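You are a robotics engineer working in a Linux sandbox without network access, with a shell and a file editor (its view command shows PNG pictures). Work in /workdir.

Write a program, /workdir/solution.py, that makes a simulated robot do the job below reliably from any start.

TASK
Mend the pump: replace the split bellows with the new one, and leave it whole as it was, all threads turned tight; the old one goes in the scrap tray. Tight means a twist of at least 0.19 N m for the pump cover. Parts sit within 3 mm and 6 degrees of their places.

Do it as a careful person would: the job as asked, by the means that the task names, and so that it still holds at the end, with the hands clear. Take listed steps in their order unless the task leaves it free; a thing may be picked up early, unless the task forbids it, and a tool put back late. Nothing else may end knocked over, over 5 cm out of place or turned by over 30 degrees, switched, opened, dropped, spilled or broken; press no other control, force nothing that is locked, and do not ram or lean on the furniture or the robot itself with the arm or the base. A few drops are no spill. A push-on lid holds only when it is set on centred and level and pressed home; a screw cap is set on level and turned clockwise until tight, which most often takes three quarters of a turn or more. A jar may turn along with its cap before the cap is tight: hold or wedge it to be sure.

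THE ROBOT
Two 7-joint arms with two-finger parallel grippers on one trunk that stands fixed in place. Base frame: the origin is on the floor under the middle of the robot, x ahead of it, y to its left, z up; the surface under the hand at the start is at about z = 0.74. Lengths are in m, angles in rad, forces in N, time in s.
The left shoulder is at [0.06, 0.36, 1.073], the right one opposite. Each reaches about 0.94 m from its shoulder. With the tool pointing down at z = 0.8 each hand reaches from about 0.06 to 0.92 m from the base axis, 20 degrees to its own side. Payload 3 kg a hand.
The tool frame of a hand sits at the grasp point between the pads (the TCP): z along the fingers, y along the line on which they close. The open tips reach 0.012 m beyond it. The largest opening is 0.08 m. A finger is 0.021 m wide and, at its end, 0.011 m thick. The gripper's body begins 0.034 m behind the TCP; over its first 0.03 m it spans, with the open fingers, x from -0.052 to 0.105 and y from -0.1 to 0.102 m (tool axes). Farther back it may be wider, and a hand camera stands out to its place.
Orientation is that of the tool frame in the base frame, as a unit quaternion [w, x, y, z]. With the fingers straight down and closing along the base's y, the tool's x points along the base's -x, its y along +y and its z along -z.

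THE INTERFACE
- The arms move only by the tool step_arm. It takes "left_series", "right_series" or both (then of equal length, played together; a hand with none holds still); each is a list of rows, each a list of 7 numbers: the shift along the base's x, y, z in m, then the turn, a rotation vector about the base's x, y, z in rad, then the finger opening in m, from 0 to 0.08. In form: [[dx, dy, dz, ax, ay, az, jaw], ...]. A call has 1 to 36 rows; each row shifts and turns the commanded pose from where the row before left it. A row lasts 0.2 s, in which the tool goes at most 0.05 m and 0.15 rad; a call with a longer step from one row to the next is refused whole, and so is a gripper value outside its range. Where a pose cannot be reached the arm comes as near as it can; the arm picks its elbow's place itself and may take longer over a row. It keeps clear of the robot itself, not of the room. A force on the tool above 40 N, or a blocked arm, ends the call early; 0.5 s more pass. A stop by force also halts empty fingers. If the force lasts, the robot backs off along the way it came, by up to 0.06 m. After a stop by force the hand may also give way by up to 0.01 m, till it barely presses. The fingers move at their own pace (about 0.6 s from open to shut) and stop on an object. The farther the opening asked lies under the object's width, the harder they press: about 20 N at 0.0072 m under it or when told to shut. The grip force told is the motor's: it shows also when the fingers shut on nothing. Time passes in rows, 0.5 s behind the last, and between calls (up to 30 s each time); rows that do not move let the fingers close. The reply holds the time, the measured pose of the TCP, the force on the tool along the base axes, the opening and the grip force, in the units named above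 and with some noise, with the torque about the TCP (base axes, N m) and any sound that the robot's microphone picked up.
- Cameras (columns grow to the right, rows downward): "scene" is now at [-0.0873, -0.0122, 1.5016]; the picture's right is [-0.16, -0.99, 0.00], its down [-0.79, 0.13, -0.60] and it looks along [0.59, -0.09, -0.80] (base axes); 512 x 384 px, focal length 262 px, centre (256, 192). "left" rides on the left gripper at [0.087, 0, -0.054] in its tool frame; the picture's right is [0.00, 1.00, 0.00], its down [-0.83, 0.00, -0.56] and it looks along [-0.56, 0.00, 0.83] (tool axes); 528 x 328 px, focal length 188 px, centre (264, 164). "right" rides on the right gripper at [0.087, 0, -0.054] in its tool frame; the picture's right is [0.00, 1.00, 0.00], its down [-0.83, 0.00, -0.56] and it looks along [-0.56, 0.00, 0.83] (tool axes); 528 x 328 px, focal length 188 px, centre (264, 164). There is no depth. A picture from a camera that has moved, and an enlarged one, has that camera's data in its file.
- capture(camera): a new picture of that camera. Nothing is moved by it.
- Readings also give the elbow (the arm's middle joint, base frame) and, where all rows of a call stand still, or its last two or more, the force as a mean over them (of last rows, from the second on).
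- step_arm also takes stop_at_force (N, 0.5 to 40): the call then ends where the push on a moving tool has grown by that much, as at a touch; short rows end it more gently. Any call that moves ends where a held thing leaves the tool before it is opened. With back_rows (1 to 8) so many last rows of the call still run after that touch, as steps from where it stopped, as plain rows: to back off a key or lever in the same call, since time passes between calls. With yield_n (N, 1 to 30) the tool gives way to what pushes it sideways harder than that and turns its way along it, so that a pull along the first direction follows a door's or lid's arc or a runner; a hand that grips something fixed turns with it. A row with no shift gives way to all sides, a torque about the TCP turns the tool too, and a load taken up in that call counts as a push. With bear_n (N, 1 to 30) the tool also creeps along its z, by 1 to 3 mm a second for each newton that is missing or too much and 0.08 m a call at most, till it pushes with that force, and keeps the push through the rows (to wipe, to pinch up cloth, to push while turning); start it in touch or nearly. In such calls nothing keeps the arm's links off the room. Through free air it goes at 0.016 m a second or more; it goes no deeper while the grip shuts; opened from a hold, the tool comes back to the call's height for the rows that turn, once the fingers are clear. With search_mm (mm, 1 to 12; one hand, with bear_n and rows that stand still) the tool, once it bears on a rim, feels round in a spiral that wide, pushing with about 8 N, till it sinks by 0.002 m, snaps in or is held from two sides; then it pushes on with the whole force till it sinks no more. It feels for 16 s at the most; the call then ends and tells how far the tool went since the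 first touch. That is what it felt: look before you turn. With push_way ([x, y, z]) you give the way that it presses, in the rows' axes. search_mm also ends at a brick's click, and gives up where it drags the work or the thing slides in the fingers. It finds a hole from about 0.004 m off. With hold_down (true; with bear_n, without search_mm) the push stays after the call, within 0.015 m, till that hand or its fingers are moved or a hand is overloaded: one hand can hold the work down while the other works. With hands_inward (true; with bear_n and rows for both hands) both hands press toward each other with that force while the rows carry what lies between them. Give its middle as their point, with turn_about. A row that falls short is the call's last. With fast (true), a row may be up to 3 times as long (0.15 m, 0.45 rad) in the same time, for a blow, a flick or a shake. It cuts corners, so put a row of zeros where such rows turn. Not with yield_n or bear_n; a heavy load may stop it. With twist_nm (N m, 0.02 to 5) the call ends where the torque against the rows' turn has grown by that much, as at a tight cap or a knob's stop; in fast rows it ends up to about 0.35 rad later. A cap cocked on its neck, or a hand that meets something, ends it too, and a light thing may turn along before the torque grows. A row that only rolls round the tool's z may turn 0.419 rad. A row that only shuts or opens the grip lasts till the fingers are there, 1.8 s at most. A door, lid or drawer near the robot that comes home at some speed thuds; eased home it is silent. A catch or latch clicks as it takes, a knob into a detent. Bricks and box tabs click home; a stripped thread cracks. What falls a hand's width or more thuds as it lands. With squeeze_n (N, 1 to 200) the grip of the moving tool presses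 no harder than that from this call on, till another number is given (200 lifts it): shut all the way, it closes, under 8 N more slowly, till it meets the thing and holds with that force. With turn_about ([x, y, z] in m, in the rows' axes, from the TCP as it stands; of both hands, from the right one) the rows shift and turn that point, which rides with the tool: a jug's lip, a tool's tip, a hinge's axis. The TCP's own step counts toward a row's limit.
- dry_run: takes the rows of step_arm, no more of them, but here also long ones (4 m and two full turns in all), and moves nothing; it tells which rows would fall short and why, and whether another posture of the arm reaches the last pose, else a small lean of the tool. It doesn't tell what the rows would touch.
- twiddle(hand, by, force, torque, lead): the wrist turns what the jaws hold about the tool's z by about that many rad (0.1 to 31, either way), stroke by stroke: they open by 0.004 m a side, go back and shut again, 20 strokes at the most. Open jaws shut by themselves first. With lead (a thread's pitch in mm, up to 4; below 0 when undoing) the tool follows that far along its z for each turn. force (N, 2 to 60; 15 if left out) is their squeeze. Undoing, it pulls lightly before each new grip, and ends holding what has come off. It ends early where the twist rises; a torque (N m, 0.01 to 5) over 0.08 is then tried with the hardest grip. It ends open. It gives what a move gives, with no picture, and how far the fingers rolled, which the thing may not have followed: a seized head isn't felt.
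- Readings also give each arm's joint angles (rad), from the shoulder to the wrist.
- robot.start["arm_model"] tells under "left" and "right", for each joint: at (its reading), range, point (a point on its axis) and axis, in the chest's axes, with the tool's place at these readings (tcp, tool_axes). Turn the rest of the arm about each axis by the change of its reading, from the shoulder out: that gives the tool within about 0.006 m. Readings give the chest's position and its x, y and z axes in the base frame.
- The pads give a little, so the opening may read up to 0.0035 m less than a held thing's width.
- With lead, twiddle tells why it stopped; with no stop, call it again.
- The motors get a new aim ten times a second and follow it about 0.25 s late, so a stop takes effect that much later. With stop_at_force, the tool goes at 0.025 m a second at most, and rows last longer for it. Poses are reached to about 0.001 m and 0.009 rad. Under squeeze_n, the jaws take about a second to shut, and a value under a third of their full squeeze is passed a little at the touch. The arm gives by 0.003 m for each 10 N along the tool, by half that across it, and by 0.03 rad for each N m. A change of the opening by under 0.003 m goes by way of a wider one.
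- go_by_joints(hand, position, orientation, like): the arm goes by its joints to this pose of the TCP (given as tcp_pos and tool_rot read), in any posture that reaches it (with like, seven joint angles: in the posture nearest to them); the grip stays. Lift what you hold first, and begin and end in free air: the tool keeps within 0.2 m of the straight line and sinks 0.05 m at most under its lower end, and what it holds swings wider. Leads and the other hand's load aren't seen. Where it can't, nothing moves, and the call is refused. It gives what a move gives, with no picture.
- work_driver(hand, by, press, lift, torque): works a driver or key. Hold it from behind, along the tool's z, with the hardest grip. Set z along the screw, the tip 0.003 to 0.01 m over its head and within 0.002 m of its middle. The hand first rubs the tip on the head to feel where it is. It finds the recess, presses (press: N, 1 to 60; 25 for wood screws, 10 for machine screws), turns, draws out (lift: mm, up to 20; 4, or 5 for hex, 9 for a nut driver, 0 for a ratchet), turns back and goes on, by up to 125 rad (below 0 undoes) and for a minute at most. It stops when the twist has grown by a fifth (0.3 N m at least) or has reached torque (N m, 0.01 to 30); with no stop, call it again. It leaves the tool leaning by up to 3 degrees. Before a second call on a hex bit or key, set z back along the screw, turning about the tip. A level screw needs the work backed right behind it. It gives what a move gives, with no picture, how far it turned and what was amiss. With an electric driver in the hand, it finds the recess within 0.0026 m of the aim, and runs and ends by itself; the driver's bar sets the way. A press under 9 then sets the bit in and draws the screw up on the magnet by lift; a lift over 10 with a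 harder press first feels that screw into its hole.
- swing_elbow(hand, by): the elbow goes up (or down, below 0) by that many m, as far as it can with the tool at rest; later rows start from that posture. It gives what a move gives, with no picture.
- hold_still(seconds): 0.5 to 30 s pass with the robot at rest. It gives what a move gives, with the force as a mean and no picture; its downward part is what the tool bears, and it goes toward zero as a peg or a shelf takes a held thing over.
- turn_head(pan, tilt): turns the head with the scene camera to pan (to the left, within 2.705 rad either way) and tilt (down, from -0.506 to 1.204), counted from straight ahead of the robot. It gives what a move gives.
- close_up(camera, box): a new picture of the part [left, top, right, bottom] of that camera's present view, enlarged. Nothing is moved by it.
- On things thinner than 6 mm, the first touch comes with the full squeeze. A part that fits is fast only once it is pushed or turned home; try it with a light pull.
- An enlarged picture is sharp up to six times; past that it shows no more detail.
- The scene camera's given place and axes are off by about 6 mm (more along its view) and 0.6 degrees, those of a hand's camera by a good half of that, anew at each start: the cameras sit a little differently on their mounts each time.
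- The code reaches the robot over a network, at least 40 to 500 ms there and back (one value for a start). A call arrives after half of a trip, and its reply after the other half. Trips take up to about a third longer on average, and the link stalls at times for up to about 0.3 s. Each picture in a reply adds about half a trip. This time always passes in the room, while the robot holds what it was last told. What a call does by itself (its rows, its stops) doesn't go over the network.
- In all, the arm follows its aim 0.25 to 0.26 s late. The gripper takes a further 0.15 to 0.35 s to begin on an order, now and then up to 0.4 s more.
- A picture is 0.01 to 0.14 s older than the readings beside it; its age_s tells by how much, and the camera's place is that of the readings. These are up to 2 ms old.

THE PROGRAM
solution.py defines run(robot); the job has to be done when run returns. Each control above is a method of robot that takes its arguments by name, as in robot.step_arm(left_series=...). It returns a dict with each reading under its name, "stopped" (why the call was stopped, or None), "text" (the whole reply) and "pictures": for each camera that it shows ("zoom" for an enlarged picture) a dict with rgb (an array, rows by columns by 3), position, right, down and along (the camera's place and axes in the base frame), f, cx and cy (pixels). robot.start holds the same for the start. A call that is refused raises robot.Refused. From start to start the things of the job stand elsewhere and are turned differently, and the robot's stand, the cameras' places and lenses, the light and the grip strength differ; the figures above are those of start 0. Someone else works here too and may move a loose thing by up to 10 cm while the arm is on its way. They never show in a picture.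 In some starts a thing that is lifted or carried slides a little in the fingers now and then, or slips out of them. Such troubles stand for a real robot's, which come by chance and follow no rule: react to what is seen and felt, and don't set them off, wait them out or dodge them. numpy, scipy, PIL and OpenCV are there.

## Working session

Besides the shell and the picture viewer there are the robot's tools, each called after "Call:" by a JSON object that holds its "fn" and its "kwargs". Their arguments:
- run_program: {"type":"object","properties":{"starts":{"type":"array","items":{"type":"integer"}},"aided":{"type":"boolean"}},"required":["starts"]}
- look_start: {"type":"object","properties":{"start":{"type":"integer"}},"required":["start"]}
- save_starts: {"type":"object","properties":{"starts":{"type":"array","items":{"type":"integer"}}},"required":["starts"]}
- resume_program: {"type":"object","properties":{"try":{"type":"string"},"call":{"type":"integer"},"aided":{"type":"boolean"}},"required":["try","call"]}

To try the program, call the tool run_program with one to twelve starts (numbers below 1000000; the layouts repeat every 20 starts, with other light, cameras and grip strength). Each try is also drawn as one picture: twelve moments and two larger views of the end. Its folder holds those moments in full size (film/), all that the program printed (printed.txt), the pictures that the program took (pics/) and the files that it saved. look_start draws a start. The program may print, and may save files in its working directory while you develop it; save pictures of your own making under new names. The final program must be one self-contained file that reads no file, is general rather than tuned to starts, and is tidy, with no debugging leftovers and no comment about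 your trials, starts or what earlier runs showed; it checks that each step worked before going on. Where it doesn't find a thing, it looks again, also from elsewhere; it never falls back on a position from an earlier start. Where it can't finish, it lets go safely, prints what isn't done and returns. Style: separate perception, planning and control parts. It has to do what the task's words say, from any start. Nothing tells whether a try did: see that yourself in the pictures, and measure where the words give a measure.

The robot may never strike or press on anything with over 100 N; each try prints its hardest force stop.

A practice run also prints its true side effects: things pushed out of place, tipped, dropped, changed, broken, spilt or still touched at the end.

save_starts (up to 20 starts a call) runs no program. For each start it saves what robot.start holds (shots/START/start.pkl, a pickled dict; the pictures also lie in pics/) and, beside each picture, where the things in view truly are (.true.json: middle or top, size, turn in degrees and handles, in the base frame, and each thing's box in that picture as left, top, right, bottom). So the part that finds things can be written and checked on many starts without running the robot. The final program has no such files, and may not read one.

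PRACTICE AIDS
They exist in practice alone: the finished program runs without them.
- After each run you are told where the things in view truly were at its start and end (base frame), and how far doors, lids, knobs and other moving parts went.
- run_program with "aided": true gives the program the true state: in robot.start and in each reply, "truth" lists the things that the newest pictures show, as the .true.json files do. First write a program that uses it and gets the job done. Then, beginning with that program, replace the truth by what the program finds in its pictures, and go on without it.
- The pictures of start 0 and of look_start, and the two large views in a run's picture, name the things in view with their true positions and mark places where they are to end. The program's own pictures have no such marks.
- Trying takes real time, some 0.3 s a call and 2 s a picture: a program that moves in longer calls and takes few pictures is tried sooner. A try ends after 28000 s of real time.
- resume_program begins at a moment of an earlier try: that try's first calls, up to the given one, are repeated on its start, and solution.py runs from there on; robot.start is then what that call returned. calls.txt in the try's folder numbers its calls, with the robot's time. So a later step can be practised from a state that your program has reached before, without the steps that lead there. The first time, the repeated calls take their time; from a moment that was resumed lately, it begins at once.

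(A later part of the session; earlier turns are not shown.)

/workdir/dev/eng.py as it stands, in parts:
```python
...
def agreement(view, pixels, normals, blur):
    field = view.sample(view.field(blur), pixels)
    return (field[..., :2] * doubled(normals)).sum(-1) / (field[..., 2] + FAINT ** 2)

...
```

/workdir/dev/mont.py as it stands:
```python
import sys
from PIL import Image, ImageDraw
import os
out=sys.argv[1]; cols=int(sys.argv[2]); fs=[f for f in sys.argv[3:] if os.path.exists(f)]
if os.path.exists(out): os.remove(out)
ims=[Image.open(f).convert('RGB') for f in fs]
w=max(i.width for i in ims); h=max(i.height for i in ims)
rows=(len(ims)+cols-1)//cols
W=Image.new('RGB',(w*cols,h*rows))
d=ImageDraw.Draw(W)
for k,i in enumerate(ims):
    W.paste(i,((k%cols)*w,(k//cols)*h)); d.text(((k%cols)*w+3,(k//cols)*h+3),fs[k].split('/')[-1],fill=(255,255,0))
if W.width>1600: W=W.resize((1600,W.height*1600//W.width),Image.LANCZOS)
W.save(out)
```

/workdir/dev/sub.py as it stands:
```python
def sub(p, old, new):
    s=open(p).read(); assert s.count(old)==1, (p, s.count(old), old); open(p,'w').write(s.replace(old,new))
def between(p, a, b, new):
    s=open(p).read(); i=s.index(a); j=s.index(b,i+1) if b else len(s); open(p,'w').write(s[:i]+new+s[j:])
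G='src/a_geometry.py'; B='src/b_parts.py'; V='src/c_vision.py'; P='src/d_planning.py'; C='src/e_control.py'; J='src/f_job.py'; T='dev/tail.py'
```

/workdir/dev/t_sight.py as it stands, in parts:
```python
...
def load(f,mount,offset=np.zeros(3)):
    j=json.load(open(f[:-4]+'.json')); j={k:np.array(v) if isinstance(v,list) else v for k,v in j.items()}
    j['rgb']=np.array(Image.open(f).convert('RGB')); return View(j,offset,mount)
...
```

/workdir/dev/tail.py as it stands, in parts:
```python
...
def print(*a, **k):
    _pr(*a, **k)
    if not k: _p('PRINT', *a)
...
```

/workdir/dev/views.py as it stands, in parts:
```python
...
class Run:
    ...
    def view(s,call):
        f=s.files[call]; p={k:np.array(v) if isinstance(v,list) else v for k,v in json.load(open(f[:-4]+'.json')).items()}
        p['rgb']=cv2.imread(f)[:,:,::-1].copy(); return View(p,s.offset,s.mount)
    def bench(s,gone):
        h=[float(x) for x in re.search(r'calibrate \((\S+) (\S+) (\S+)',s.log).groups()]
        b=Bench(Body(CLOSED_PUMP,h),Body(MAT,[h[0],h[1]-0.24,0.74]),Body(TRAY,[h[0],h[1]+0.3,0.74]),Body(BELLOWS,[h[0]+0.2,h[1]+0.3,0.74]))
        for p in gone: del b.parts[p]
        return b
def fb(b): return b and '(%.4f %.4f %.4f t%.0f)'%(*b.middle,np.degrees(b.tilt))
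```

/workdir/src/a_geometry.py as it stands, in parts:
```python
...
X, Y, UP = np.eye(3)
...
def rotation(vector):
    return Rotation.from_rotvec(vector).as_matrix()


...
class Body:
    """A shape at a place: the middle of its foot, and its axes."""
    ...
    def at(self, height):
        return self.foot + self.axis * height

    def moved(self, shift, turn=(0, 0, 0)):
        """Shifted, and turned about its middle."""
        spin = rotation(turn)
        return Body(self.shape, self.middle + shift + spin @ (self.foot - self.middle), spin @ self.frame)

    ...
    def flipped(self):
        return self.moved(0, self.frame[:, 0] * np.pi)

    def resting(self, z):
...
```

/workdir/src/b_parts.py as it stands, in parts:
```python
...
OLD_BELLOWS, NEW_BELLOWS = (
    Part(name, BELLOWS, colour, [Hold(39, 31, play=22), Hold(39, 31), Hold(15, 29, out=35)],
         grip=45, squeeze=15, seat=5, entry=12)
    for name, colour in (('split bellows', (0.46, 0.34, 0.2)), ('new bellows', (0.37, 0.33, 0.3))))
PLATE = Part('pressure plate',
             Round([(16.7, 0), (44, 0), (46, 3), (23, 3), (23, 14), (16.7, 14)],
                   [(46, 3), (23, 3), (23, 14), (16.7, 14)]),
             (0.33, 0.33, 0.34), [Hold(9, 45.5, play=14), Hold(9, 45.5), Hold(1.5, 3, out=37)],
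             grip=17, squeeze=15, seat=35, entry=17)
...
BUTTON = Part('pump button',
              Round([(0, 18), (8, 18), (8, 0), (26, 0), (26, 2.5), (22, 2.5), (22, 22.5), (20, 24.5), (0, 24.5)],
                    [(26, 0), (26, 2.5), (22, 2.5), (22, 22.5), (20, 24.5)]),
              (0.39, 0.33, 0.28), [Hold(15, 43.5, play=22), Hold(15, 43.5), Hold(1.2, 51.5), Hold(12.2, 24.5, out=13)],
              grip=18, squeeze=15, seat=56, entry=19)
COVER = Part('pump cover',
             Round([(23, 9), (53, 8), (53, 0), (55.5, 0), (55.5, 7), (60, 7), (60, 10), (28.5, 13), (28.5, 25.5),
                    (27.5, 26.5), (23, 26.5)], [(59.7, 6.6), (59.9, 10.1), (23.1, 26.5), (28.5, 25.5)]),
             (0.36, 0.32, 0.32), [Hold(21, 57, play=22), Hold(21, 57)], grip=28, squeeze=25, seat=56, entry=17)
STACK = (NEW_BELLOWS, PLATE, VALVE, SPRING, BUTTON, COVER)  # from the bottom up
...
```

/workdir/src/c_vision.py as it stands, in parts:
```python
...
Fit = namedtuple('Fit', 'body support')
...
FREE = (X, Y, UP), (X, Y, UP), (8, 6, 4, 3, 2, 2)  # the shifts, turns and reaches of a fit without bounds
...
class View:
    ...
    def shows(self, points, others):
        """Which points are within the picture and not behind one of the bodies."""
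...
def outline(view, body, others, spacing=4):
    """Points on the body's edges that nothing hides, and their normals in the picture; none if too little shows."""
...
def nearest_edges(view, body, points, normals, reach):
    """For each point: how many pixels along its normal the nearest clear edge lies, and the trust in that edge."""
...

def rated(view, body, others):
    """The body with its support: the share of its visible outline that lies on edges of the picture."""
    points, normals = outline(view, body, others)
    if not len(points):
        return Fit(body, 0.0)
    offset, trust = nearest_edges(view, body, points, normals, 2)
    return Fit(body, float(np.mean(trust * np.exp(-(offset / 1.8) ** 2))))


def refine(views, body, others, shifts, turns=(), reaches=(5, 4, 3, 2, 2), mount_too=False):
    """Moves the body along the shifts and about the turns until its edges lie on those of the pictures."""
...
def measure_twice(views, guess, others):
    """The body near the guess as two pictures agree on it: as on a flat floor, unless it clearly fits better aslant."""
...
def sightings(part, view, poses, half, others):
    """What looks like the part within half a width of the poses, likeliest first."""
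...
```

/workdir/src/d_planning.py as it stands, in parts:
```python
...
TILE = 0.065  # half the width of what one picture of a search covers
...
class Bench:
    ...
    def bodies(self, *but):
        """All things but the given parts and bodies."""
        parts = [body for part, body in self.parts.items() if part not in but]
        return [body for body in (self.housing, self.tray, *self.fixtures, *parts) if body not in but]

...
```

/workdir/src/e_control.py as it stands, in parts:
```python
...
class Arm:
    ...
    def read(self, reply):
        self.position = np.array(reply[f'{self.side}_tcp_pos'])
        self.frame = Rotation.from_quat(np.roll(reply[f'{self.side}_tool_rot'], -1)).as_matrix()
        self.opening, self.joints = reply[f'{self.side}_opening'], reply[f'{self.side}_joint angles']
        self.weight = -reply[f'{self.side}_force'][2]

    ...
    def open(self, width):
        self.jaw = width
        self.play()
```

```bash
cd /workdir; ls runs | tail -8; cat dev/views.py; cat dev/tail.py; cat dev/x_drop.py; cat dev/build.sh dev/buildx.sh; cat dev/odd.py; cat /tmp/t2.py
```

```text
028_start9
029_start3
029_start9
030_start3
030_start9
031_start10
031_start11
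031_start12
import sys,os,glob,json,re,pickle,time
exec(open('/workdir/dev/E.py').read()); exec(open('/workdir/src/d_planning.py').read())
class Run:
    def __init__(s,name):
        s.dir=run='/workdir/runs/'+name
        calls=[l.split() for l in open(run+'/calls.txt') if l.strip() and l.split()[0].isdigit()]
        shots=[int(c[0]) for c in calls if c[3] in('close_up','capture')]
        files=[f for f in sorted(glob.glob(run+'/pics/*.png'),key=lambda f:int(os.path.basename(f).split('_')[0])) if not os.path.basename(f).startswith('000')]
        s.files=dict(zip(shots,files)); s.log=open(run+'/log.txt').read()
        s.mount=np.array(re.search(r'calibrate .* mount \[(.*?)\]',s.log).group(1).split(),float)/1000
        st=pickle.load(open('/workdir/shots/%s/start.pkl'%name.split('start')[1],'rb'))
        s.offset=st['pictures']['right']['position']-np.array(st['right_tcp_pos'])-Rotation.from_quat(np.roll(st['right_tool_rot'],-1)).as_matrix()@CAMERA_PLACE
    def view(s,call):
        f=s.files[call]; p={k:np.array(v) if isinstance(v,list) else v for k,v in json.load(open(f[:-4]+'.json')).items()}
        p['rgb']=cv2.imread(f)[:,:,::-1].copy(); return View(p,s.offset,s.mount)
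    def bench(s,gone):
        h=[float(x) for x in re.search(r'calibrate \((\S+) (\S+) (\S+)',s.log).groups()]
        b=Bench(Body(CLOSED_PUMP,h),Body(MAT,[h[0],h[1]-0.24,0.74]),Body(TRAY,[h[0],h[1]+0.3,0.74]),Body(BELLOWS,[h[0]+0.2,h[1]+0.3,0.74]))
        for p in gone: del b.parts[p]
        return b
def fb(b): return b and '(%.4f %.4f %.4f t%.0f)'%(*b.middle,np.degrees(b.tilt))


# DEV LOGGING
import time as _time, functools as _ft, pickle as _pk
_log = open('log.txt', 'w'); _S = {'n': 0, 'clock': 0, 'truth': None, 'views': 0}
def _p(*a):
    __import__('builtins').print('[%d %.0f]' % (_S['n'], _S['clock']), *a, file=_log, flush=True)
def _b(b):
    if b is None: return None
    return '(%.4f %.4f %.4f tilt %.1f)' % (*b.foot, np.degrees(b.tilt))
class _Rec:
    def __init__(s, r): s._r = r; s.start = r.start; s.Refused = r.Refused
    def __getattr__(s, k):
        f = getattr(s._r, k)
        def g(**kw):
            o = f(**kw); _S['n'] += 1; _S['clock'] = o.get('clock', _S['clock'])
            if o.get('truth'): _S['truth'] = o['truth']
            if k == 'close_up' and kw['camera'] != 'scene' and _S.get('m'):
                a = getattr(_S['m'], kw['camera']); c = _S['m'].cameras[a]; z = o['pictures']['zoom']
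                d = (z['position'] - c.offset - a.position - a.frame @ CAMERA_PLACE) * 1000
                if np.abs(d).max() > 0.4: _p('      arm moved on', np.round(d, 1))
            if k == 'dry_run': _p('DRY', o['text'][:200].replace('\n', ' | '))
            if k == 'step_arm':
                h = 'left' if 'left_series' in kw else 'right'
                extra = [l for l in o['text'].split('\n') if not l.startswith(('left_', 'right_', 'clock', 'chest', 'head pan', 'left joints allow', 'right joints allow', 'stops so far'))]
                F = np.linalg.norm(o[h + '_force'])
                if extra or F > 6: _p('   step', o[h + '_tcp_pos'], 'F', o[h + '_force'], 'T', o[h + '_wrist_torque'], 'op', o[h + '_opening'], ' | '.join(extra)[:260])
            return o
        return g
def _wrap(name, fmt):
    f = globals()[name]
    def g(*a, **k):
        t = _time.process_time(); r = f(*a, **k); _p('  ', name, fmt(r, *a), '%.1fs' % (_time.process_time() - t)); return r
    globals()[name] = g
_wrap('measure', lambda r, v, poses, *a: '%s sup %.2f d %s' % (_b(r.body), r.support, r.body and np.round((r.body.middle - poses[0].middle) * 1000, 1)))
_wrap('measure_held', lambda r, v, e, f: '%s sup %.2f slide %s' % (_b(r.body), r.support, r.body and np.round((r.body.middle - e.middle) * 1000, 1)))
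_wrap('looks_empty', lambda r, v, b, o: '%s %s' % (r, _b(b)))
_wrap('calibrate', lambda r, v, *a: '%s sup %.2f mount %s' % (_b(r.body), r.support, np.round(v[0].mount * 1000, 1)))
_pr = print
def print(*a, **k):
    _pr(*a, **k)
    if not k: _p('PRINT', *a)
def _wrapm(name, after=None):
    f = getattr(Mender, name)
    def g(self, *a, **k):
        _S['m'] = self; _p(name.upper(), *[x.name for x in a if isinstance(x, Part)], self.arm.side)
        try: r = f(self, *a, **k)
        except Trouble as t:
            _p('  TROUBLE in', name, t); raise
        if after: _p('   ->', name, after(self, r, *a))
        return r
    setattr(Mender, name, g)
def _truth(part):
    for t in _S['truth'] or []:
        if t['name'] == part.name and 'centre' in t: return 'truth', t['centre'], t['tilt']
for _n in ('take_off', 'put_in', 'scrap', 'recover', 'park'): _wrapm(_n)
_wrapm('search', lambda s, r, part: (np.round(r.middle, 4).tolist(), 'tilt %.0f' % np.degrees(r.tilt), _truth(part)))
_wrapm('find', lambda s, r, part: (np.round(r.middle, 4).tolist(), 'tilt %.0f' % np.degrees(r.tilt), _truth(part)))
_wrapm('pick', lambda s, r, part: ('op', s.arm.opening, 'hold', part.holds.index(s.load.hold), 'grip', _b(s.load.grip), 'rot', np.round(rotation_vector(s.arm.frame @ DOWN.T), 2).tolist()))
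_wrapm('lower', lambda s, r, place, *e: ('gap %.1f' % (r * 1000), 'off', np.round((s.held().foot - place)[:2] * 1000, 1).tolist(), 'tilt %.0f' % np.degrees(s.held().tilt), 'rot', np.round(rotation_vector(s.arm.frame @ DOWN.T), 2).tolist()))
_wrapm('stroke', lambda s, r, *a: (round(r[0], 2), r[1]))
_wrapm('tighten', lambda s, r: r); _wrapm('unscrew', lambda s, r: r)
_wrapm('find_tray', lambda s, r: _b(s.bench.tray))
_wrapm('survey', lambda s, r: [_b(b) for b in (s.bench.housing, s.bench.mat, s.bench.tray, s.bench.parts[NEW_BELLOWS])])
_wrap('sightings', lambda r, p, v, poses, *a: '%d poses at %s: %s' % (len(poses), np.round(poses[0].middle, 2), [_b(b) for b in r[:3]]))
_wrap('measure_twice', lambda r, *a: '%s sup %.2f colour %s' % (_b(r.body), r.support, r.body and np.round(colour_of(a[0][0], r.body, a[2]), 2)))
_sg = sightings
def sightings(part, view, poses, half, others):
    _pk.dump((part.name, view.rgb, view.f, view.centre, view.eye, view.axes, [(b.shape.opening, b.foot, b.frame) for b in view.foreground], [(p.name, b.foot, b.frame) for p, b in _S['m'].bench.parts.items()], _S['m'].bench.housing.foot, [(p.foot, p.frame) for p in poses], _truth(part)), open('sight_%d.pkl' % _S['n'], 'wb'))
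    return _sg(part, view, poses, half, others)
_cu = Mender.close_up
def _close_up(s, *a): _S['view'] = _cu(s, *a); return _S['view']
Mender.close_up = _close_up
_find = Mender.find
def _f2(s, part):
    r = _find(s, part); _p('    colour', part.name, np.round(colour_of(_S['view'], r, s.in_view(part)), 3).tolist(), 'housing', _b(s.bench.housing)); return r
Mender.find = _f2
_run = run
def run(robot):
    _run(_Rec(robot)); _p('END')

# DEV: fault injection
_CH = float(open('/workdir/dev/drop.cfg').read().split()[0]); _WHO = open('/workdir/dev/drop.cfg').read().split()[1:]
_done = set(); _carry = Mender.carry
def _carry2(s, place):
    if 'rng' not in _S: _S['rng'] = np.random.default_rng(int(abs(s.robot.start['right_tcp_pos'][0] * 1e4 + s.robot.start['pictures']['scene']['position'][0] * 1e7)))
    rng, part, arm = _S['rng'], s.load.part, s.arm
    key = (part, bool(s.bench.in_pump(s.held())))
    if key not in _done and is_usual(s.load):
        _done.add(key); u, share = rng.random(2)
        if u < _CH and (not _WHO or any(w in part.name for w in _WHO)):
            s.lift(DOWN)
            shift = (place - s.held().foot) * [1, 1, 0]
            rows = [list(r) for r in arm.rows(shift, 0 * UP, 0.03, 1)]
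            k = int(share * (len(rows) - 0.01) - 0.5)
            for r in rows[k:]: r[6] = s.load.hold.width + 0.008
            _p('INJECT', part.name, 'from pump' if key[1] else 'from bench', 'row', k, 'of', len(rows))
            arm.read(s.robot.step_arm(**{arm.side + '_series': rows + [[0] * 6 + [rows[-1][6]]] * 4})); arm.aim = arm.position
            arm.play()
            raise Trouble('injected drop of the ' + part.name)
    return _carry(s, place)
Mender.carry = _carry2
#!/bin/bash
cd /workdir
cat src/a_geometry.py src/b_parts.py src/c_vision.py src/d_planning.py src/e_control.py src/f_job.py > solution.py
if [ "$1" != "final" ]; then cat dev/tail.py >> solution.py; fi
python3 -m py_compile solution.py && wc -l solution.py
#!/bin/bash
cd /workdir; dev/build.sh >/dev/null && cat dev/$1.py >> solution.py && python3 -m py_compile solution.py && wc -l solution.py
import re,sys,glob,numpy as np
for d in sorted(sum((glob.glob('runs/'+p+'*') for p in sys.argv[1:] if not p.startswith('-')),[]),key=lambda s:(s.split('_')[0],int(re.search(r'start(\d+)',s).group(1)))):
    L=open(d+'/log.txt').read().split('\n'); out=[]; step=''
    for l in L:
        m=re.search(r'\] (TAKE_OFF|PUT_IN|SCRAP|UNSCREW|TIGHTEN)(.*) (left|right)$',l)
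        if m: step=m.group(1)[0]+m.group(2)
        odd=False
        m=re.search(r'(measure|measure_held) .*sup (\S+) (d|slide) \[(.*?)\]',l)
        if m and '[5 ' not in l and '[10 ' not in l:
            v=np.array(m.group(4).split(),float)
            odd=float(m.group(2))<0.5 or np.abs(v).max()>(2 if m.group(3)=='slide' else 4.5) and not('button' in step and -13<v[2]<0 and np.abs(v[:2]).max()<3)
        if re.search('PRINT|SEARCH|heard|left the|False|out of reach|force on the tool (is|above)|NOTE',l): odd=True
        if odd: out.append('   %s: %s'%(step,re.sub(r' +',' ',re.sub(r'F \[.*?\] T \[.*?\]','',l))[:150]))
    print(d[5:],L[-2]); print('\n'.join(out[:(60 if '-a' in sys.argv else 9)]))
exec(open('/workdir/dev/views.py').read())
def tilted(b,tilt): return b.moved(0, unit(np.cross(UP, b.axis)) * (tilt - b.tilt))
def measure_twice2(views, guess, others):
    def agreed(body, *freedom):
        body = refine(views, body, others, *freedom)
        return Fit(body, min(rated(view, body, others).support for view in views))
    first, second = views
    fits = []
    fine = 1.5 if isinstance(guess.shape, Coil) else 3
    for tilt in [t for t in np.unique(guess.shape.rests) if abs(t-guess.tilt)<1.0]+[guess.tilt]:
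        for body in scan(first, tilted(guess,tilt).spun(), 0.015, others, count=2, coarseness=fine, each=1):
            for body in scan(second, [body], 0.03, others, (unit(body.middle - first.eye), X), 1, fine):
                fits.append(agreed(body,(X, Y, UP), (UP,)))
                print('      ',fb(fits[-1].body),round(fits[-1].support,2))
    level = best(*fits)
    free = agreed(level.body,*FREE)
    return free if free.support > level.support + 0.05 else level
def G(shape,foot,tilt,bear):
    return Body(shape,foot,rotation(UP*np.radians(bear))@rotation(Y*np.radians(tilt)))
cases=[('028_start3',146,148,G(FAR_COIL,(0.5992,-0.1976,0.7338),5.6,180),(COVER,BUTTON,SPRING),(0.595,-0.199,0.75)),
('028_start9',116,118,G(FAR_COIL,(0.5240,-0.0582,0.8032),45.3,180),(COVER,BUTTON,SPRING),(0.52,-0.059,0.798)),
('028_start9',120,122,G(FAR_COIL,(0.5217,-0.058,0.8004),34.6,180),(COVER,BUTTON,SPRING),(0.52,-0.059,0.798)),
('028_start3',134,136,G(FAR_COIL,(0.5902,-0.1234,0.7789),17.7,180),(COVER,BUTTON,SPRING),None),
('022_start3',139,141,G(FAR_COIL,(0.588,-0.2081,0.738),4,180),(COVER,BUTTON,SPRING),(0.587,-0.209,0.75)),
('022_start3',447,449,G(FAR_COIL,(0.6144,-0.1104,0.797),85,74),(COVER,BUTTON,SPRING),(0.617,-0.1,0.795)),
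]
for n,a,b,g,gone,truth in cases:
    r=Run(n); views=[r.view(a),r.view(b)]; others=r.bench(gone).bodies()
    t=time.time(); f=measure_twice(views,g,others); print(n,fb(f.body),round(f.support,2),truth,round(time.time()-t,1))
```

```bash
cd /workdir; python3 dev/odd.py 031 | cut -c1-220 | head -120
```

```text
031_start10 [148 226] END
   T pump cover: [62 92] PRINT Once more: injected drop of the pump cover.
   T pump cover: [66 97] measure (0.6206 -0.0760 0.8067 tilt 0.0) sup 0.22 d [-9.5 -6.2 0. ] 1.7s
   T pump cover: [66 97] SEARCH pump cover right
   U: [78 124] PRINT Once more: the right arm does not reach [ 0.629 -0.07 0.812].
   U: [83 128] measure (0.6352 -0.0706 0.7850 tilt 13.5) sup 0.47 d [ 0.1 -1.1 0. ] 2.0s
   U: [83 128] measure (0.6185 -0.0735 0.8067 tilt 0.0) sup 0.24 d [-11.7 -3.6 0. ] 1.8s
   U: [83 128] SEARCH pump cover right
   U: [95 156] PRINT Once more: the right arm was stopped: stopped in row 2 (right hand): the force on the tool passed its limit at 40 N (the readings are f
   U: [100 160] measure (0.6198 -0.0737 0.8067 tilt 0.0) sup 0.24 d [-11.2 -3. 0. ] 1.7s
031_start11 [452 808] END
   T pump cover: [60 86] step [0.5089, -0.3691, 0.8734] op 0.0649 heard: thud
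   T pump cover: [61 90] PRINT Once more: injected drop of the pump cover.
   T pump cover: [65 94] measure (0.4324 -0.0684 0.8069 tilt 0.0) sup 0.25 d [2.1 0.9 0. ] 2.0s
   T pump cover: [65 94] SEARCH pump cover right
   U: [81 127] PRINT Once more: the right arm was stopped: stopped in row 2 (right hand): the force on the tool passed its limit at 45 N (the readings are f
   U: [86 131] measure (0.4211 -0.0696 0.8069 tilt 0.0) sup 0.27 d [-9.4 -1.6 0. ] 1.8s
   U: [86 131] SEARCH pump cover right
   U: [102 160] PRINT Once more: the right arm was stopped: stopped in row 2 (right hand): the force on the tool passed its limit at 46 N (the readings are 
   U: [110 168] PRINT Once more: the right arm was stopped: stopped in row 3 (right hand): the force on the tool passed its limit at 40 N (the readings are 
031_start12 [133 176] END
   T pump cover: [64 91] PRINT Once more: injected drop of the pump cover.
   T pump cover: [68 95] measure (0.5298 -0.1205 0.8032 tilt 4.8) sup 0.29 d [ 0.7 0.2 -3.1] 1.7s
   T pump cover: [68 95] SEARCH pump cover right
   U: [79 119] PRINT Once more: the right arm was stopped: stopped in row 3 (right hand): the force on the tool passed its limit at 40 N (the readings are f
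   U: [88 128] PRINT Once more: the right arm was stopped: stopped in row 2 (right hand): the force on the tool passed its limit at 48 N (the readings are f
   U: [96 137] PRINT Once more: the right arm was stopped: stopped in row 3 (right hand): the force on the tool passed its limit at 40 N (the readings are f
   U: [105 146] PRINT Once more: the right arm was stopped: stopped in row 2 (right hand): the force on the tool passed its limit at 48 N (the readings are 
   U: [112 153] PRINT Once more: the right arm was stopped: stopped in row 3 (right hand): the force on the tool passed its limit at 40 N (the readings are 
   U: [119 160] PRINT Once more: the right arm was stopped: stopped in row 3 (right hand): the force on the tool passed its limit at 40 N (the readings are 
```

```bash
cd /workdir; for s in 10 11 12; do echo == $s; grep -nE "INJECT|sightings|measure_twice|-> search|-> find " runs/031_start$s/log.txt | cut -c1-250 | head -40; done; ls runs/031_start10 runs/031_start11
```

```text
== 10
19:[48 69]    -> find ([0.6304, -0.0696, 0.8199], 'tilt 0', ('truth', [0.631, -0.07, 0.819], 0))
26:[51 72]    -> find ([0.6304, -0.0696, 0.8199], 'tilt 0', ('truth', [0.631, -0.07, 0.819], 0))
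35:[60 86] INJECT pump cover from pump row 0 of 11
43:[68 100]    sightings 2 poses at [ 0.63 -0.07  0.75]: [] 0.1s
45:[70 101]    sightings 879 poses at [ 0.63 -0.07  0.77]: ['(0.6393 -0.0701 0.7844 tilt 11.1)', '(0.6383 -0.0744 0.7928 tilt 7.9)'] 12.6s
48:[74 117]    measure_twice (0.6351 -0.0693 0.7850 tilt 13.5) sup 0.50 colour [0.38 0.32 0.3 ] 3.4s
49:[74 117]    -> search ([0.632, -0.0698, 0.7979], 'tilt 13', ('truth', [0.641, -0.159, 0.788], 45))
50:[75 117]    -> find ([0.632, -0.0698, 0.7979], 'tilt 13', ('truth', [0.641, -0.159, 0.788], 45))
66:[85 133]    sightings 2 poses at [ 0.63 -0.07  0.75]: [] 0.1s
68:[87 134]    sightings 879 poses at [ 0.63 -0.07  0.77]: ['(0.6356 -0.0706 0.7947 tilt 2.3)', '(0.6370 -0.0700 0.7915 tilt 4.2)', '(0.6350 -0.0723 0.7961 tilt 7.0)'] 11.7s
71:[91 149]    measure_twice (0.6345 -0.0712 0.8137 tilt 180.0) sup 0.57 colour [0.36 0.33 0.31] 3.1s
72:[91 149]    -> search ([0.6345, -0.0712, 0.8005], 'tilt 180', ('truth', [0.643, -0.168, 0.787], 42))
73:[92 149]    -> find ([0.6345, -0.0712, 0.8005], 'tilt 180', ('truth', [0.643, -0.168, 0.787], 42))
87:[102 163]    sightings 2 poses at [ 0.63 -0.07  0.75]: [] 0.1s
88:[104 165]    sightings 879 poses at [ 0.63 -0.07  0.77]: ['(0.6363 -0.0692 0.7952 tilt 1.8)', '(0.6332 -0.0695 0.8142 tilt 166.3)', '(0.6363 -0.0695 0.7960 tilt 0.4)'] 12.0s
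91:[108 180]    measure_twice (0.6355 -0.0686 0.8147 tilt 180.0) sup 0.59 colour [0.39 0.31 0.3 ] 3.3s
92:[108 180]    -> search ([0.6355, -0.0686, 0.8015], 'tilt 180', ('truth', [0.646, -0.189, 0.759], 7))
93:[109 180]    -> find ([0.6355, -0.0686, 0.8015], 'tilt 180', ('truth', [0.646, -0.189, 0.759], 7))
107:[118 191]    -> find ([0.6347, -0.0688, 0.8015], 'tilt 180', ('truth', [0.646, -0.189, 0.759], 7))
120:[127 202]    -> find ([0.6345, -0.0714, 0.7971], 'tilt 174', ('truth', [0.646, -0.189, 0.759], 7))
130:[135 210]    -> find ([0.6344, -0.0713, 0.7971], 'tilt 174', ('truth', [0.646, -0.189, 0.759], 7))
139:[142 216]    -> find ([0.6344, -0.0715, 0.7971], 'tilt 174', ('truth', [0.646, -0.189, 0.759], 7))
== 11
17:[48 67]    -> find ([0.4302, -0.0688, 0.8202], 'tilt 0', ('truth', [0.43, -0.069, 0.819], 0))
24:[51 69]    -> find ([0.4303, -0.0689, 0.8202], 'tilt 0', ('truth', [0.43, -0.069, 0.819], 0))
33:[59 82] INJECT pump cover from pump row 9 of 11
44:[67 98]    sightings 2 poses at [ 0.43 -0.07  0.75]: [] 0.1s
45:[69 99]    sightings 879 poses at [ 0.43 -0.07  0.77]: ['(0.4354 -0.0677 0.7944 tilt 1.9)', '(0.4354 -0.0677 0.7939 tilt 1.0)', '(0.4352 -0.0677 0.7941 tilt 0.9)'] 12.6s
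46:[73 114]    measure_twice (0.4345 -0.0661 0.8064 tilt 175.1) sup 0.57 colour [0.34 0.33 0.33] 3.2s
47:[77 120]    measure_twice (0.4335 -0.0665 0.8149 tilt 180.0) sup 0.64 colour [0.43 0.29 0.28] 3.5s
48:[77 120]    -> search ([0.4335, -0.0665, 0.8016], 'tilt 180', ('truth', [0.504, -0.355, 0.753], 0))
49:[78 120]    -> find ([0.4335, -0.0665, 0.8016], 'tilt 180', ('truth', [0.504, -0.355, 0.753], 0))
62:[88 134]    sightings 2 poses at [ 0.43 -0.07  0.75]: [] 0.1s
63:[90 135]    sightings 879 poses at [ 0.43 -0.07  0.77]: ['(0.4343 -0.0679 0.8100 tilt 173.9)', '(0.4345 -0.0669 0.7958 tilt 1.3)', '(0.4360 -0.0666 0.7906 tilt 6.1)'] 11.9s
65:[94 150]    measure_twice (0.4343 -0.0679 0.8100 tilt 173.9) sup 0.00 colour [0.43 0.29 0.28] 0.4s
66:[98 153]    measure_twice (0.4335 -0.0669 0.8156 tilt 180.0) sup 0.57 colour [0.36 0.33 0.31] 3.0s
67:[98 153]    -> search ([0.4335, -0.0669, 0.8024], 'tilt 180', ('truth', [0.504, -0.355, 0.753], 0))
68:[99 153]    -> find ([0.4335, -0.0669, 0.8024], 'tilt 180', ('truth', [0.504, -0.355, 0.753], 0))
80:[108 164]    -> find ([0.4351, -0.0679, 0.7999], 'tilt 176', ('truth', [0.504, -0.355, 0.753], 0))
89:[116 172]    -> find ([0.4349, -0.0676, 0.7999], 'tilt 176', ('truth', [0.504, -0.355, 0.753], 0))
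101:[125 181]    -> find ([0.435, -0.0675, 0.7996], 'tilt 177', ('truth', [0.504, -0.355, 0.753], 0))
113:[134 193]    sightings 2 poses at [ 0.43 -0.07  0.75]: [] 0.1s
115:[136 194]    sightings 879 poses at [ 0.43 -0.07  0.77]: ['(0.4345 -0.0677 0.8114 tilt 176.0)', '(0.4357 -0.0671 0.7911 tilt 5.9)', '(0.4254 -0.0638 0.8293 tilt 148.5)'] 12.9s
118:[140 210]    measure_twice (0.4345 -0.0677 0.8114 tilt 176.0) sup 0.00 colour [0.42 0.3  0.28] 0.8s
121:[144 213]    measure_twice (0.4344 -0.0666 0.7915 tilt 5.1) sup 0.43 colour [0.35 0.33 0.32] 2.2s
123:[146 217]    sightings 2 poses at [ 0.56 -0.07  0.75]: [] 0.5s
124:[148 220]    sightings 2 poses at [0.43 0.06 0.75]: [] 0.9s
126:[150 223]    sightings 2 poses at [ 0.43 -0.2   0.75]: [] 0.7s
128:[152 225]    sightings 2 poses at [ 0.3  -0.07  0.75]: [] 0.7s
130:[154 228]    sightings 2 poses at [0.56 0.06 0.75]: [] 0.1s
132:[156 231]    sightings 2 poses at [ 0.56 -0.2   0.75]: [] 0.8s
133:[158 234]    sightings 2 poses at [0.3  0.06 0.75]: [] 1.0s
135:[160 238]    sightings 2 poses at [ 0.3  -0.2   0.75]: [] 0.8s
137:[162 241]    sightings 2 poses at [0.43 0.19 0.75]: [] 1.0s
139:[164 246]    sightings 2 poses at [ 0.43 -0.33  0.75]: ['(0.5007 -0.3513 0.7589 tilt 176.4)', '(0.5019 -0.3560 0.7399 tilt 4.5)'] 0.8s
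141:[168 249]    measure_twice (0.5041 -0.3546 0.7410 tilt 0.0) sup 0.78 colour [0.37 0.34 0.29] 2.2s
142:[168 249]    -> search ([0.5041, -0.3546, 0.7543], 'tilt 0', ('truth', [0.504, -0.355, 0.753], 0))
143:[168 249]    -> find ([0.5041, -0.3546, 0.7543], 'tilt 0', ('truth', [0.504, -0.355, 0.753], 0))
147:[170 253]    -> find ([0.5041, -0.3543, 0.7543], 'tilt 0', ('truth', [0.504, -0.355, 0.753], 0))
153:[173 256]    -> find ([0.4305, -0.069, 0.8192], 'tilt 0', ('truth', [0.431, -0.07, 0.818], 0))
162:[181 274] INJECT pump button from pump row 4 of 7
171:[190 288]    sightings 30 poses at [ 0.43 -0.07  0.75]: [] 1.3s
173:[192 290]    sightings 879 poses at [ 0.43 -0.07  0.77]: ['(0.4018 -0.0642 0.8251 tilt 137.8)', '(0.4014 -0.0755 0.8260 tilt 139.8)', '(0.4015 -0.0755 0.8258 tilt 133.8)'] 18.9s
== 12
16:[48 68]    -> find ([0.5286, -0.1194, 0.8195], 'tilt 0', ('truth', [0.529, -0.119, 0.819], 0))
22:[51 70]    -> find ([0.5287, -0.1192, 0.8195], 'tilt 0', ('truth', [0.529, -0.119, 0.819], 0))
32:[62 85] INJECT pump cover from pump row 3 of 11
41:[70 98]    sightings 2 poses at [ 0.53 -0.12  0.75]: [] 0.1s
42:[72 99]    sightings 879 poses at [ 0.53 -0.12  0.77]: ['(0.5315 -0.1206 0.8087 tilt 170.3)', '(0.5413 -0.1184 0.7862 tilt 7.5)', '(0.5340 -0.1183 0.7907 tilt 5.7)'] 12.5s
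43:[76 114]    measure_twice (0.5315 -0.1206 0.8109 tilt 173.1) sup 0.54 colour [0.36 0.32 0.32] 1.4s
44:[76 114]    -> search ([0.53, -0.1211, 0.7978], 'tilt 173', ('truth', [0.563, -0.228, 0.779], 30))
45:[77 114]    -> find ([0.53, -0.1211, 0.7978], 'tilt 173', ('truth', [0.563, -0.228, 0.779], 30))
54:[85 123]    -> find ([0.5316, -0.117, 0.7994], 'tilt 177', ('truth', [0.563, -0.228, 0.779], 30))
67:[94 132]    -> find ([0.5325, -0.1168, 0.7994], 'tilt 177', ('truth', [0.563, -0.228, 0.778], 29))
76:[102 141]    -> find ([0.5326, -0.1166, 0.7994], 'tilt 177', ('truth', [0.563, -0.228, 0.778], 29))
88:[111 150]    -> find ([0.5326, -0.1167, 0.7994], 'tilt 177', ('truth', [0.56, -0.232, 0.774], 24))
98:[118 157]    -> find ([0.5324, -0.1166, 0.7994], 'tilt 177', ('truth', [0.56, -0.232, 0.774], 24))
107:[125 164]    -> find ([0.5327, -0.1167, 0.7994], 'tilt 177', ('truth', [0.56, -0.232, 0.774], 24))
runs/031_start10:
calls.txt
film
film.png
log.txt
pics
printed.txt
sight_102.pkl
sight_104.pkl
sight_68.pkl
sight_70.pkl
sight_85.pkl
sight_87.pkl
solution.py

runs/031_start11:
calls.txt
film
film.png
log.txt
pics
printed.txt
sight_134.pkl
sight_136.pkl
sight_146.pkl
sight_148.pkl
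sight_150.pkl
sight_152.pkl
sight_154.pkl
sight_156.pkl
sight_158.pkl
sight_160.pkl
sight_162.pkl
sight_164.pkl
sight_190.pkl
sight_192.pkl
sight_202.pkl
sight_274.pkl
sight_276.pkl
sight_278.pkl
sight_280.pkl
sight_282.pkl
sight_284.pkl
sight_286.pkl
sight_288.pkl
sight_290.pkl
sight_292.pkl
sight_294.pkl
sight_319.pkl
sight_344.pkl
sight_354.pkl
sight_364.pkl
sight_366.pkl
sight_368.pkl
sight_370.pkl
sight_393.pkl
sight_395.pkl
sight_397.pkl
sight_399.pkl
sight_401.pkl
sight_403.pkl
sight_413.pkl
sight_67.pkl
sight_69.pkl
sight_88.pkl
sight_90.pkl
solution.py
```

```bash
cd /workdir; grep -E "INJECT|sightings|measure_twice|-> search|-> find |PRINT|-> pick|-> lower|DRY" runs/031_start11/log.txt | cut -c1-200 | awk -F'[][ ]' '$2>=300'
```

```text
[310 501]    -> pick ('op', 0.0453, 'hold', 0, 'grip', '(-0.0009 0.0000 0.0175 tilt 179.6)', 'rot', [0.16, 0.27, -0.03])
[310 501] INJECT pressure plate from bench row 1 of 4
[312 508] PRINT Once more: injected drop of the pressure plate.
[319 515]    sightings 2 poses at [ 0.43 -0.33  0.75]: ['(0.3801 -0.3373 0.7410 tilt 0.2)', '(0.3795 -0.3347 0.7516 tilt 166.9)', '(0.4971 -0.3665 0.7573 tilt 172.1)'] 0.8s
[323 518]    measure_twice (0.3801 -0.3370 0.7417 tilt 0.0) sup 0.89 colour [0.35 0.34 0.32] 2.5s
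[323 518]    -> search ([0.3801, -0.337, 0.7487], 'tilt 0', ('truth', [0.38, -0.337, 0.747], 0))
[323 518]    -> find ([0.3801, -0.337, 0.7487], 'tilt 0', ('truth', [0.38, -0.337, 0.747], 0))
[326 523]    -> find ([0.4306, -0.0685, 0.7789], 'tilt 0', ('truth', [0.431, -0.069, 0.778], 0))
[336 546]    -> pick ('op', 0.0312, 'hold', 0, 'grip', '(-0.0000 0.0000 0.0460 tilt 179.8)', 'rot', [-0.0, -0.01, -0.0])
[336 546] INJECT split bellows from pump row 3 of 7
[338 552] PRINT Once more: injected drop of the split bellows.
[344 564]    sightings 45 poses at [ 0.43 -0.07  0.76]: ['(0.4082 -0.0685 0.7851 tilt 153.0)', '(0.4088 -0.0588 0.7889 tilt 152.2)'] 3.7s
[348 570]    measure_twice (0.4163 -0.0768 0.7845 tilt 180.0) sup 0.30 colour [0.42 0.29 0.28] 5.6s
[352 578]    measure_twice (0.4124 -0.0604 0.7618 tilt 90.0) sup 0.13 colour [0.43 0.29 0.28] 2.8s
[354 582]    sightings 879 poses at [ 0.43 -0.07  0.78]: ['(0.3901 -0.0698 0.8296 tilt 123.7)', '(0.4105 -0.0630 0.8122 tilt 133.5)', '(0.4138 -0.0620 0.8099 tilt 136.2)'] 17.8s
[358 602]    measure_twice (0.4077 -0.0709 0.8323 tilt 150.0) sup 0.38 colour [0.5  0.26 0.24] 6.1s
[362 611]    measure_twice (0.4172 -0.0625 0.8170 tilt 136.9) sup 0.32 colour [0.54 0.24 0.22] 5.9s
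[364 619]    sightings 45 poses at [ 0.43 -0.2   0.76]: [] 4.2s
[366 625]    sightings 45 poses at [ 0.3  -0.07  0.76]: [] 2.9s
[368 630]    sightings 45 poses at [ 0.56 -0.07  0.76]: [] 3.3s
[370 635]    sightings 45 poses at [0.43 0.06 0.76]: ['(0.4407 0.0993 0.7880 tilt 159.6)', '(0.4354 0.0935 0.7846 tilt 152.5)', '(0.4393 0.0974 0.7858 tilt 161.7)'] 3.6s
[374 641]    measure_twice (0.4402 0.0997 0.7881 tilt 159.4) sup 0.71 colour [0.44 0.35 0.21] 8.4s
[374 641]    -> search ([0.4411, 0.0916, 0.7666], 'tilt 159', ('truth', [0.441, 0.097, 0.78], 20))
[374 641]    -> find ([0.4411, 0.0916, 0.7666], 'tilt 159', ('truth', [0.441, 0.097, 0.78], 20))
[377 652]    -> find ([0.5816, 0.0737, 0.7647], 'tilt 0', ('truth', [0.582, 0.073, 0.763], 0))
[385 669]    -> pick ('op', 0.0309, 'hold', 0, 'grip', '(-0.0000 -0.0000 0.0451 tilt 179.9)', 'rot', [0.0, -0.0, -0.0])
[385 669] INJECT new bellows from bench row 4 of 7
[387 676] PRINT Once more: injected drop of the new bellows.
[393 682]    sightings 45 poses at [0.56 0.06 0.76]: [] 3.3s
[395 688]    sightings 45 poses at [0.56 0.19 0.76]: [] 3.1s
[397 693]    sightings 45 poses at [ 0.56 -0.07  0.76]: [] 3.8s
[399 699]    sightings 45 poses at [0.43 0.06 0.76]: [] 4.0s
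[401 704]    sightings 45 poses at [0.43 0.19 0.76]: [] 3.1s
[403 710]    sightings 45 poses at [ 0.43 -0.07  0.76]: ['(0.4929 -0.0240 0.7969 tilt 154.7)', '(0.4878 -0.0225 0.8030 tilt 155.7)'] 6.5s
[407 719]    measure_twice (0.4753 -0.0325 0.8203 tilt 150.0) sup 0.20 colour [0.37 0.34 0.29] 7.9s
[411 729]    measure_twice (0.4739 -0.0337 0.8297 tilt 164.4) sup 0.26 colour [0.37 0.34 0.29] 8.3s
[413 739]    sightings 879 poses at [ 0.43 -0.07  0.78]: ['(0.4681 -0.0335 0.8384 tilt 173.6)', '(0.4668 -0.0322 0.8268 tilt 139.5)'] 18.2s
[417 760]    measure_twice (0.4682 -0.0333 0.8395 tilt 180.0) sup 0.72 colour [0.37 0.34 0.3 ] 7.4s
[417 760]    -> search ([0.4682, -0.0333, 0.8165], 'tilt 180', ('truth', [0.468, -0.033, 0.831], 0))
[418 760]    -> find ([0.4682, -0.0333, 0.8165], 'tilt 180', ('truth', [0.468, -0.033, 0.831], 0))
[418 760] PRINT Once more: the right hand cannot get at the new bellows.
[423 772]    -> find ([0.4682, -0.0332, 0.8165], 'tilt 180', ('truth', [0.468, -0.033, 0.831], 0))
[423 772] PRINT Once more: the right hand cannot get at the new bellows.
[428 777]    -> find ([0.4683, -0.0332, 0.8165], 'tilt 180', ('truth', [0.468, -0.033, 0.831], 0))
[428 777] PRINT Once more: the right hand cannot get at the new bellows.
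[433 783]    -> find ([0.4682, -0.033, 0.8165], 'tilt 180', ('truth', [0.468, -0.033, 0.831], 0))
[433 783] PRINT Once more: the right hand cannot get at the new bellows.
[438 789]    -> find ([0.4681, -0.0331, 0.8165], 'tilt 180', ('truth', [0.468, -0.033, 0.831], 0))
[438 789] PRINT Once more: the right hand cannot get at the new bellows.
[443 794]    -> find ([0.4684, -0.0331, 0.8165], 'tilt 180', ('truth', [0.468, -0.033, 0.831], 0))
[443 794] PRINT Once more: the right hand cannot get at the new bellows.
[448 800]    -> find ([0.4683, -0.0328, 0.8165], 'tilt 180', ('truth', [0.468, -0.033, 0.831], 0))
[448 800] PRINT Once more: the right hand cannot get at the new bellows.
[448 800] PRINT Gave up: the right hand cannot get at the new bellows. Not done: put the new bellows in; put the pressure plate in; put the vent valve in; put the valve spring in; put the pump button 
```

```bash
cd /workdir; cat dev/pics.py; python3 dev/pics.py 031_start11 344-420
```

```text
"""pics.py run call [call...] : montage of the pictures taken at these calls"""
import sys,os,subprocess,glob
run=sys.argv[1] if os.path.isdir(sys.argv[1]) else 'runs/'+sys.argv[1]
calls=[l.split() for l in open(run+'/calls.txt') if l.strip() and l.split()[0].isdigit()]
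shots=[(int(c[0]),c[3]) for c in calls if c[3] in('close_up','capture')]
files=[f for f in sorted(glob.glob(run+'/pics/*.png'),key=lambda f:int(os.path.basename(f).split('_')[0])) if not os.path.basename(f).startswith('000')]
assert len(files)==len(shots),(len(files),len(shots))
m={c:f for (c,_),f in zip(shots,files)}
if __name__=='__main__':
    sel=[]
    for a in sys.argv[2:]:
        lo,hi=(map(int,a.split('-')) if '-' in a else (int(a),int(a)))
        sel+=[m[c] for c in sorted(m) if lo<=c<=hi]
    print([ (c,os.path.basename(f)) for c,f in m.items() if f in sel])
    subprocess.run(['python3','dev/mont.py','m1.png',str(min(len(sel),4 if len(sel)>6 else 3))]+sel)
[(344, '387_zoom.png'), (346, '390_zoom.png'), (348, '392_zoom.png'), (350, '394_zoom.png'), (352, '396_zoom.png'), (354, '398_zoom.png'), (356, '401_zoom.png'), (358, '403_zoom.png'), (360, '405_zoom.png'), (362, '407_zoom.png'), (364, '409_zoom.png'), (366, '411_zoom.png'), (368, '413_zoom.png'), (370, '416_zoom.png'), (372, '418_zoom.png'), (374, '420_zoom.png'), (375, '421_zoom.png'), (377, '423_zoom.png'), (379, '425_zoom.png'), (381, '427_zoom.png'), (385, '432_zoom.png'), (391, '438_zoom.png'), (393, '440_zoom.png'), (395, '442_zoom.png'), (397, '444_zoom.png'), (399, '446_zoom.png'), (401, '448_zoom.png'), (403, '451_zoom.png'), (405, '453_zoom.png'), (407, '455_zoom.png'), (409, '457_zoom.png'), (411, '459_zoom.png'), (413, '461_zoom.png'), (415, '464_zoom.png'), (417, '466_zoom.png'), (418, '467_zoom.png')]
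```

```bash
cd /workdir; python3 dev/pics.py 031_start11 370-374 413-417
```

```text
[(370, '416_zoom.png'), (372, '418_zoom.png'), (374, '420_zoom.png'), (413, '461_zoom.png'), (415, '464_zoom.png'), (417, '466_zoom.png')]
```

View /workdir/m1.png

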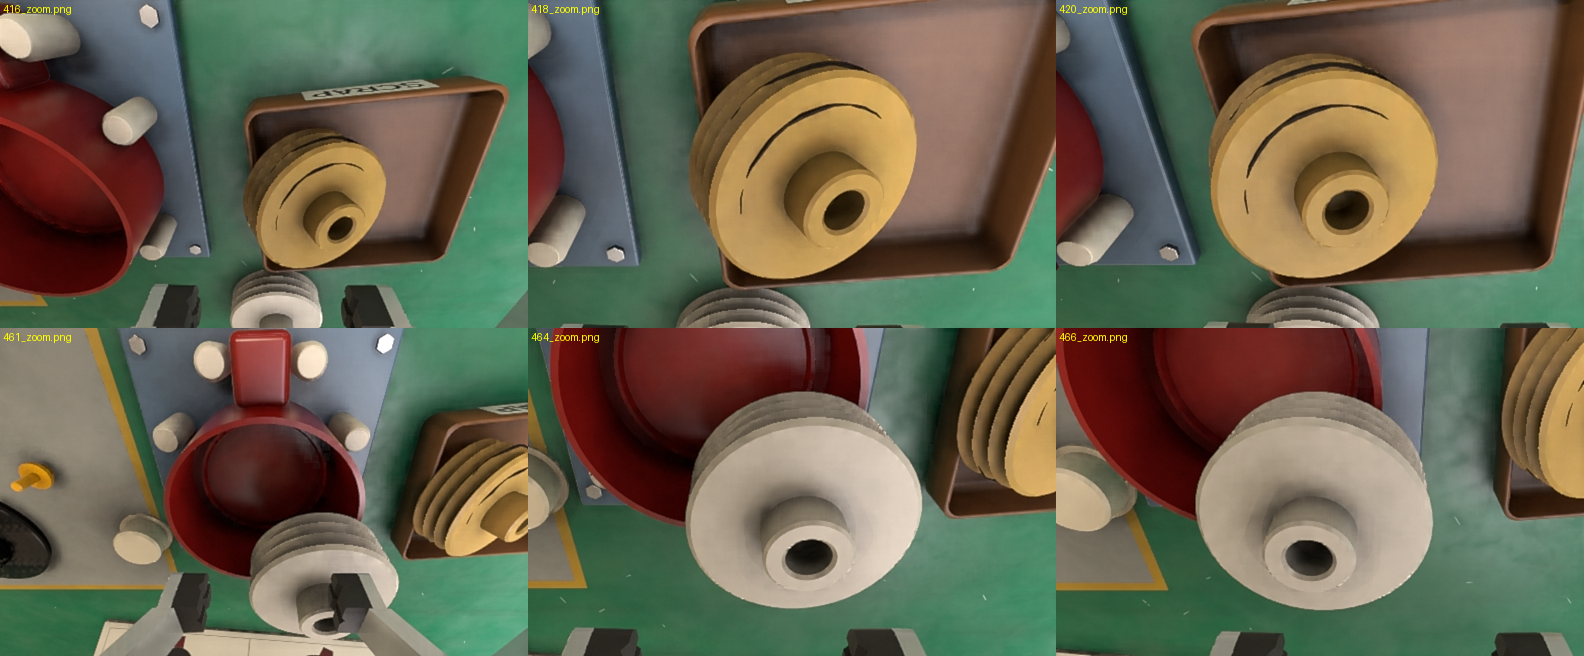

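```bash
cd /workdir; cat > /tmp/p.py <<'EOF'
exec(open('/workdir/dev/sub.py').read())
sub(G,"""        return self.moved(0, self.frame[:, 0] * np.pi)
""","""        \"\"\"Turned over about its widest part.\"\"\"
        radii, heights = self.shape.profile.T
        waist = self.at(heights[radii == radii.max()].mean())
        return self.moved(2 * (waist - self.middle), self.frame[:, 0] * np.pi)
""")
sub(V,'''def rated(view, body, others):
    """The body with its support: the share of its visible outline that lies on edges of the picture."""
    points, normals = outline(view, body, others)
    if not len(points):
        return Fit(body, 0.0)
    offset, trust = nearest_edges(view, body, points, normals, 2)
    return Fit(body, float(np.mean(trust * np.exp(-(offset / 1.8) ** 2))))
''','''def agreement(view, body, points, normals):
    """For each point of the body's outline: how well it lies on an edge of the picture, from 0 to 1."""
    if not len(points):
        return np.zeros(0)
    offset, trust = nearest_edges(view, body, points, normals, 2)
    return trust * np.exp(-(offset / 1.8) ** 2)


def rated(view, body, others):
    """The body with its support: the share of its visible outline that lies on edges of the picture."""
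    marks = agreement(view, body, *outline(view, body, others))
    return Fit(body, float(marks.sum() / max(len(marks), 1)))


def evidence(view, body, others):
    """What speaks for the body: edges on its outline, but not those of other things that it would have to hide."""
    total = np.sum(agreement(view, body, *outline(view, body, others)) - 0.3)
    for other in others:
        points, normals = outline(view, other, others)
        hidden = ~view.shows(points, [body])
        total -= max(np.sum(agreement(view, other, points[hidden], normals[hidden]) - 0.3), 0)
    return total
''')
EOF
python3 /tmp/p.py; cat dev/E.py; cat > /tmp/t3.py <<'EOF'
exec(open('/workdir/dev/views.py').read())
def G(shape,foot,tilt,bear=0):
    return Body(shape,foot,rotation(UP*np.radians(bear))@rotation(Y*np.radians(tilt)))
def parts(view, body, others):
    a=agreement(view, body, *outline(view, body, others)); out=['own %d %.2f'%(len(a),a.mean() if len(a) else 0)]
    for other in others:
        points, normals = outline(view, other, others)
        hidden = ~view.shows(points, [body])
        h=agreement(view, other, points[hidden], normals[hidden])
        if len(h): out.append('%d:%.2f'%(len(h),h.mean()))
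    return ' '.join(out)
def sight(n,c,part,gone):
    r=Run(n); d=pickle.load(open(r.dir+'/sight_%d.pkl'%c,'rb'))
    b=r.bench(())
    P={p.name:p for p in (OLD_BELLOWS,*STACK)}
    b.parts={P[k]:Body(P[k].shape,f,fr) for k,f,fr in d[7]}
    others=b.bodies(part); v=r.view(c)
    poses=[Body(part.shape,f,fr) for f,fr in d[9]]
    return r,v,others,sightings(part,v,poses,TILE,others),d[10]
if __name__=='__main__':
  for n,c,part in [('031_start10',70,COVER),('031_start10',87,COVER),('031_start11',69,COVER),('031_start12',72,COVER),('031_start11',164,COVER),('031_start11',370,OLD_BELLOWS),('031_start11',413,NEW_BELLOWS),('031_start11',319,PLATE),('031_start11',192,BUTTON)]:
    r,v,others,gs,truth=sight(n,c,part,())
    print(n,c,part.name,truth)
    if not gs: continue
    for g in gs[:3]: print('   guess',fb(g),round(evidence(v,g,others)),parts(v,g,others))
    views=[r.view(c+2),r.view(c+4)]
    f=measure_twice(views,gs[0],others)
    for b in (f.body, refine(views,f.body.flipped(),others,*FREE)):
        print('   twice',fb(b),[round(evidence(w,b,others)) for w in views],[parts(w,b,others) for w in views])
EOF
python3 /tmp/t3.py
```

```text
import os
for _f in ('a_geometry','b_parts','c_vision'):
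    exec(compile(open('/workdir/src/%s.py'%_f).read(),_f,'exec'))
031_start10 70 pump cover ('truth', [0.641, -0.159, 0.788], 45)
   guess (0.6295 -0.0705 0.7983 t166) -39 own 99 0.53 48:0.87 2:0.45 76:0.40 103:0.57 15:0.06
   guess (0.6381 -0.0722 0.7986 t10) -8 own 99 0.49 74:0.40 71:0.59 5:0.31
   guess (0.6392 -0.0757 0.8052 t8) 0 own 164 0.47 3:0.99 28:0.39 91:0.55 22:0.17Traceback (most recent call last):
  File "/tmp/t3.py", line 29, in <module>
    print('   twice',fb(b),[round(evidence(w,b,others)) for w in views],[parts(w,b,others) for w in views])
                                  ~~~~~~~~^^^^^^^^^^^^
  File "c_vision", line 125, in evidence
  File "c_vision", line 78, in outline
  File "a_geometry", line 136, in edges
    return _nx.concatenate(arrs, 0, dtype=dtype, casting=casting)
           ~~~~~~~~~~~~~~~^^^^^^^^^^^^^^^^^^^^^^^^^^^^^^^^^^^^^^^
ValueError: need at least one array to concatenate
```

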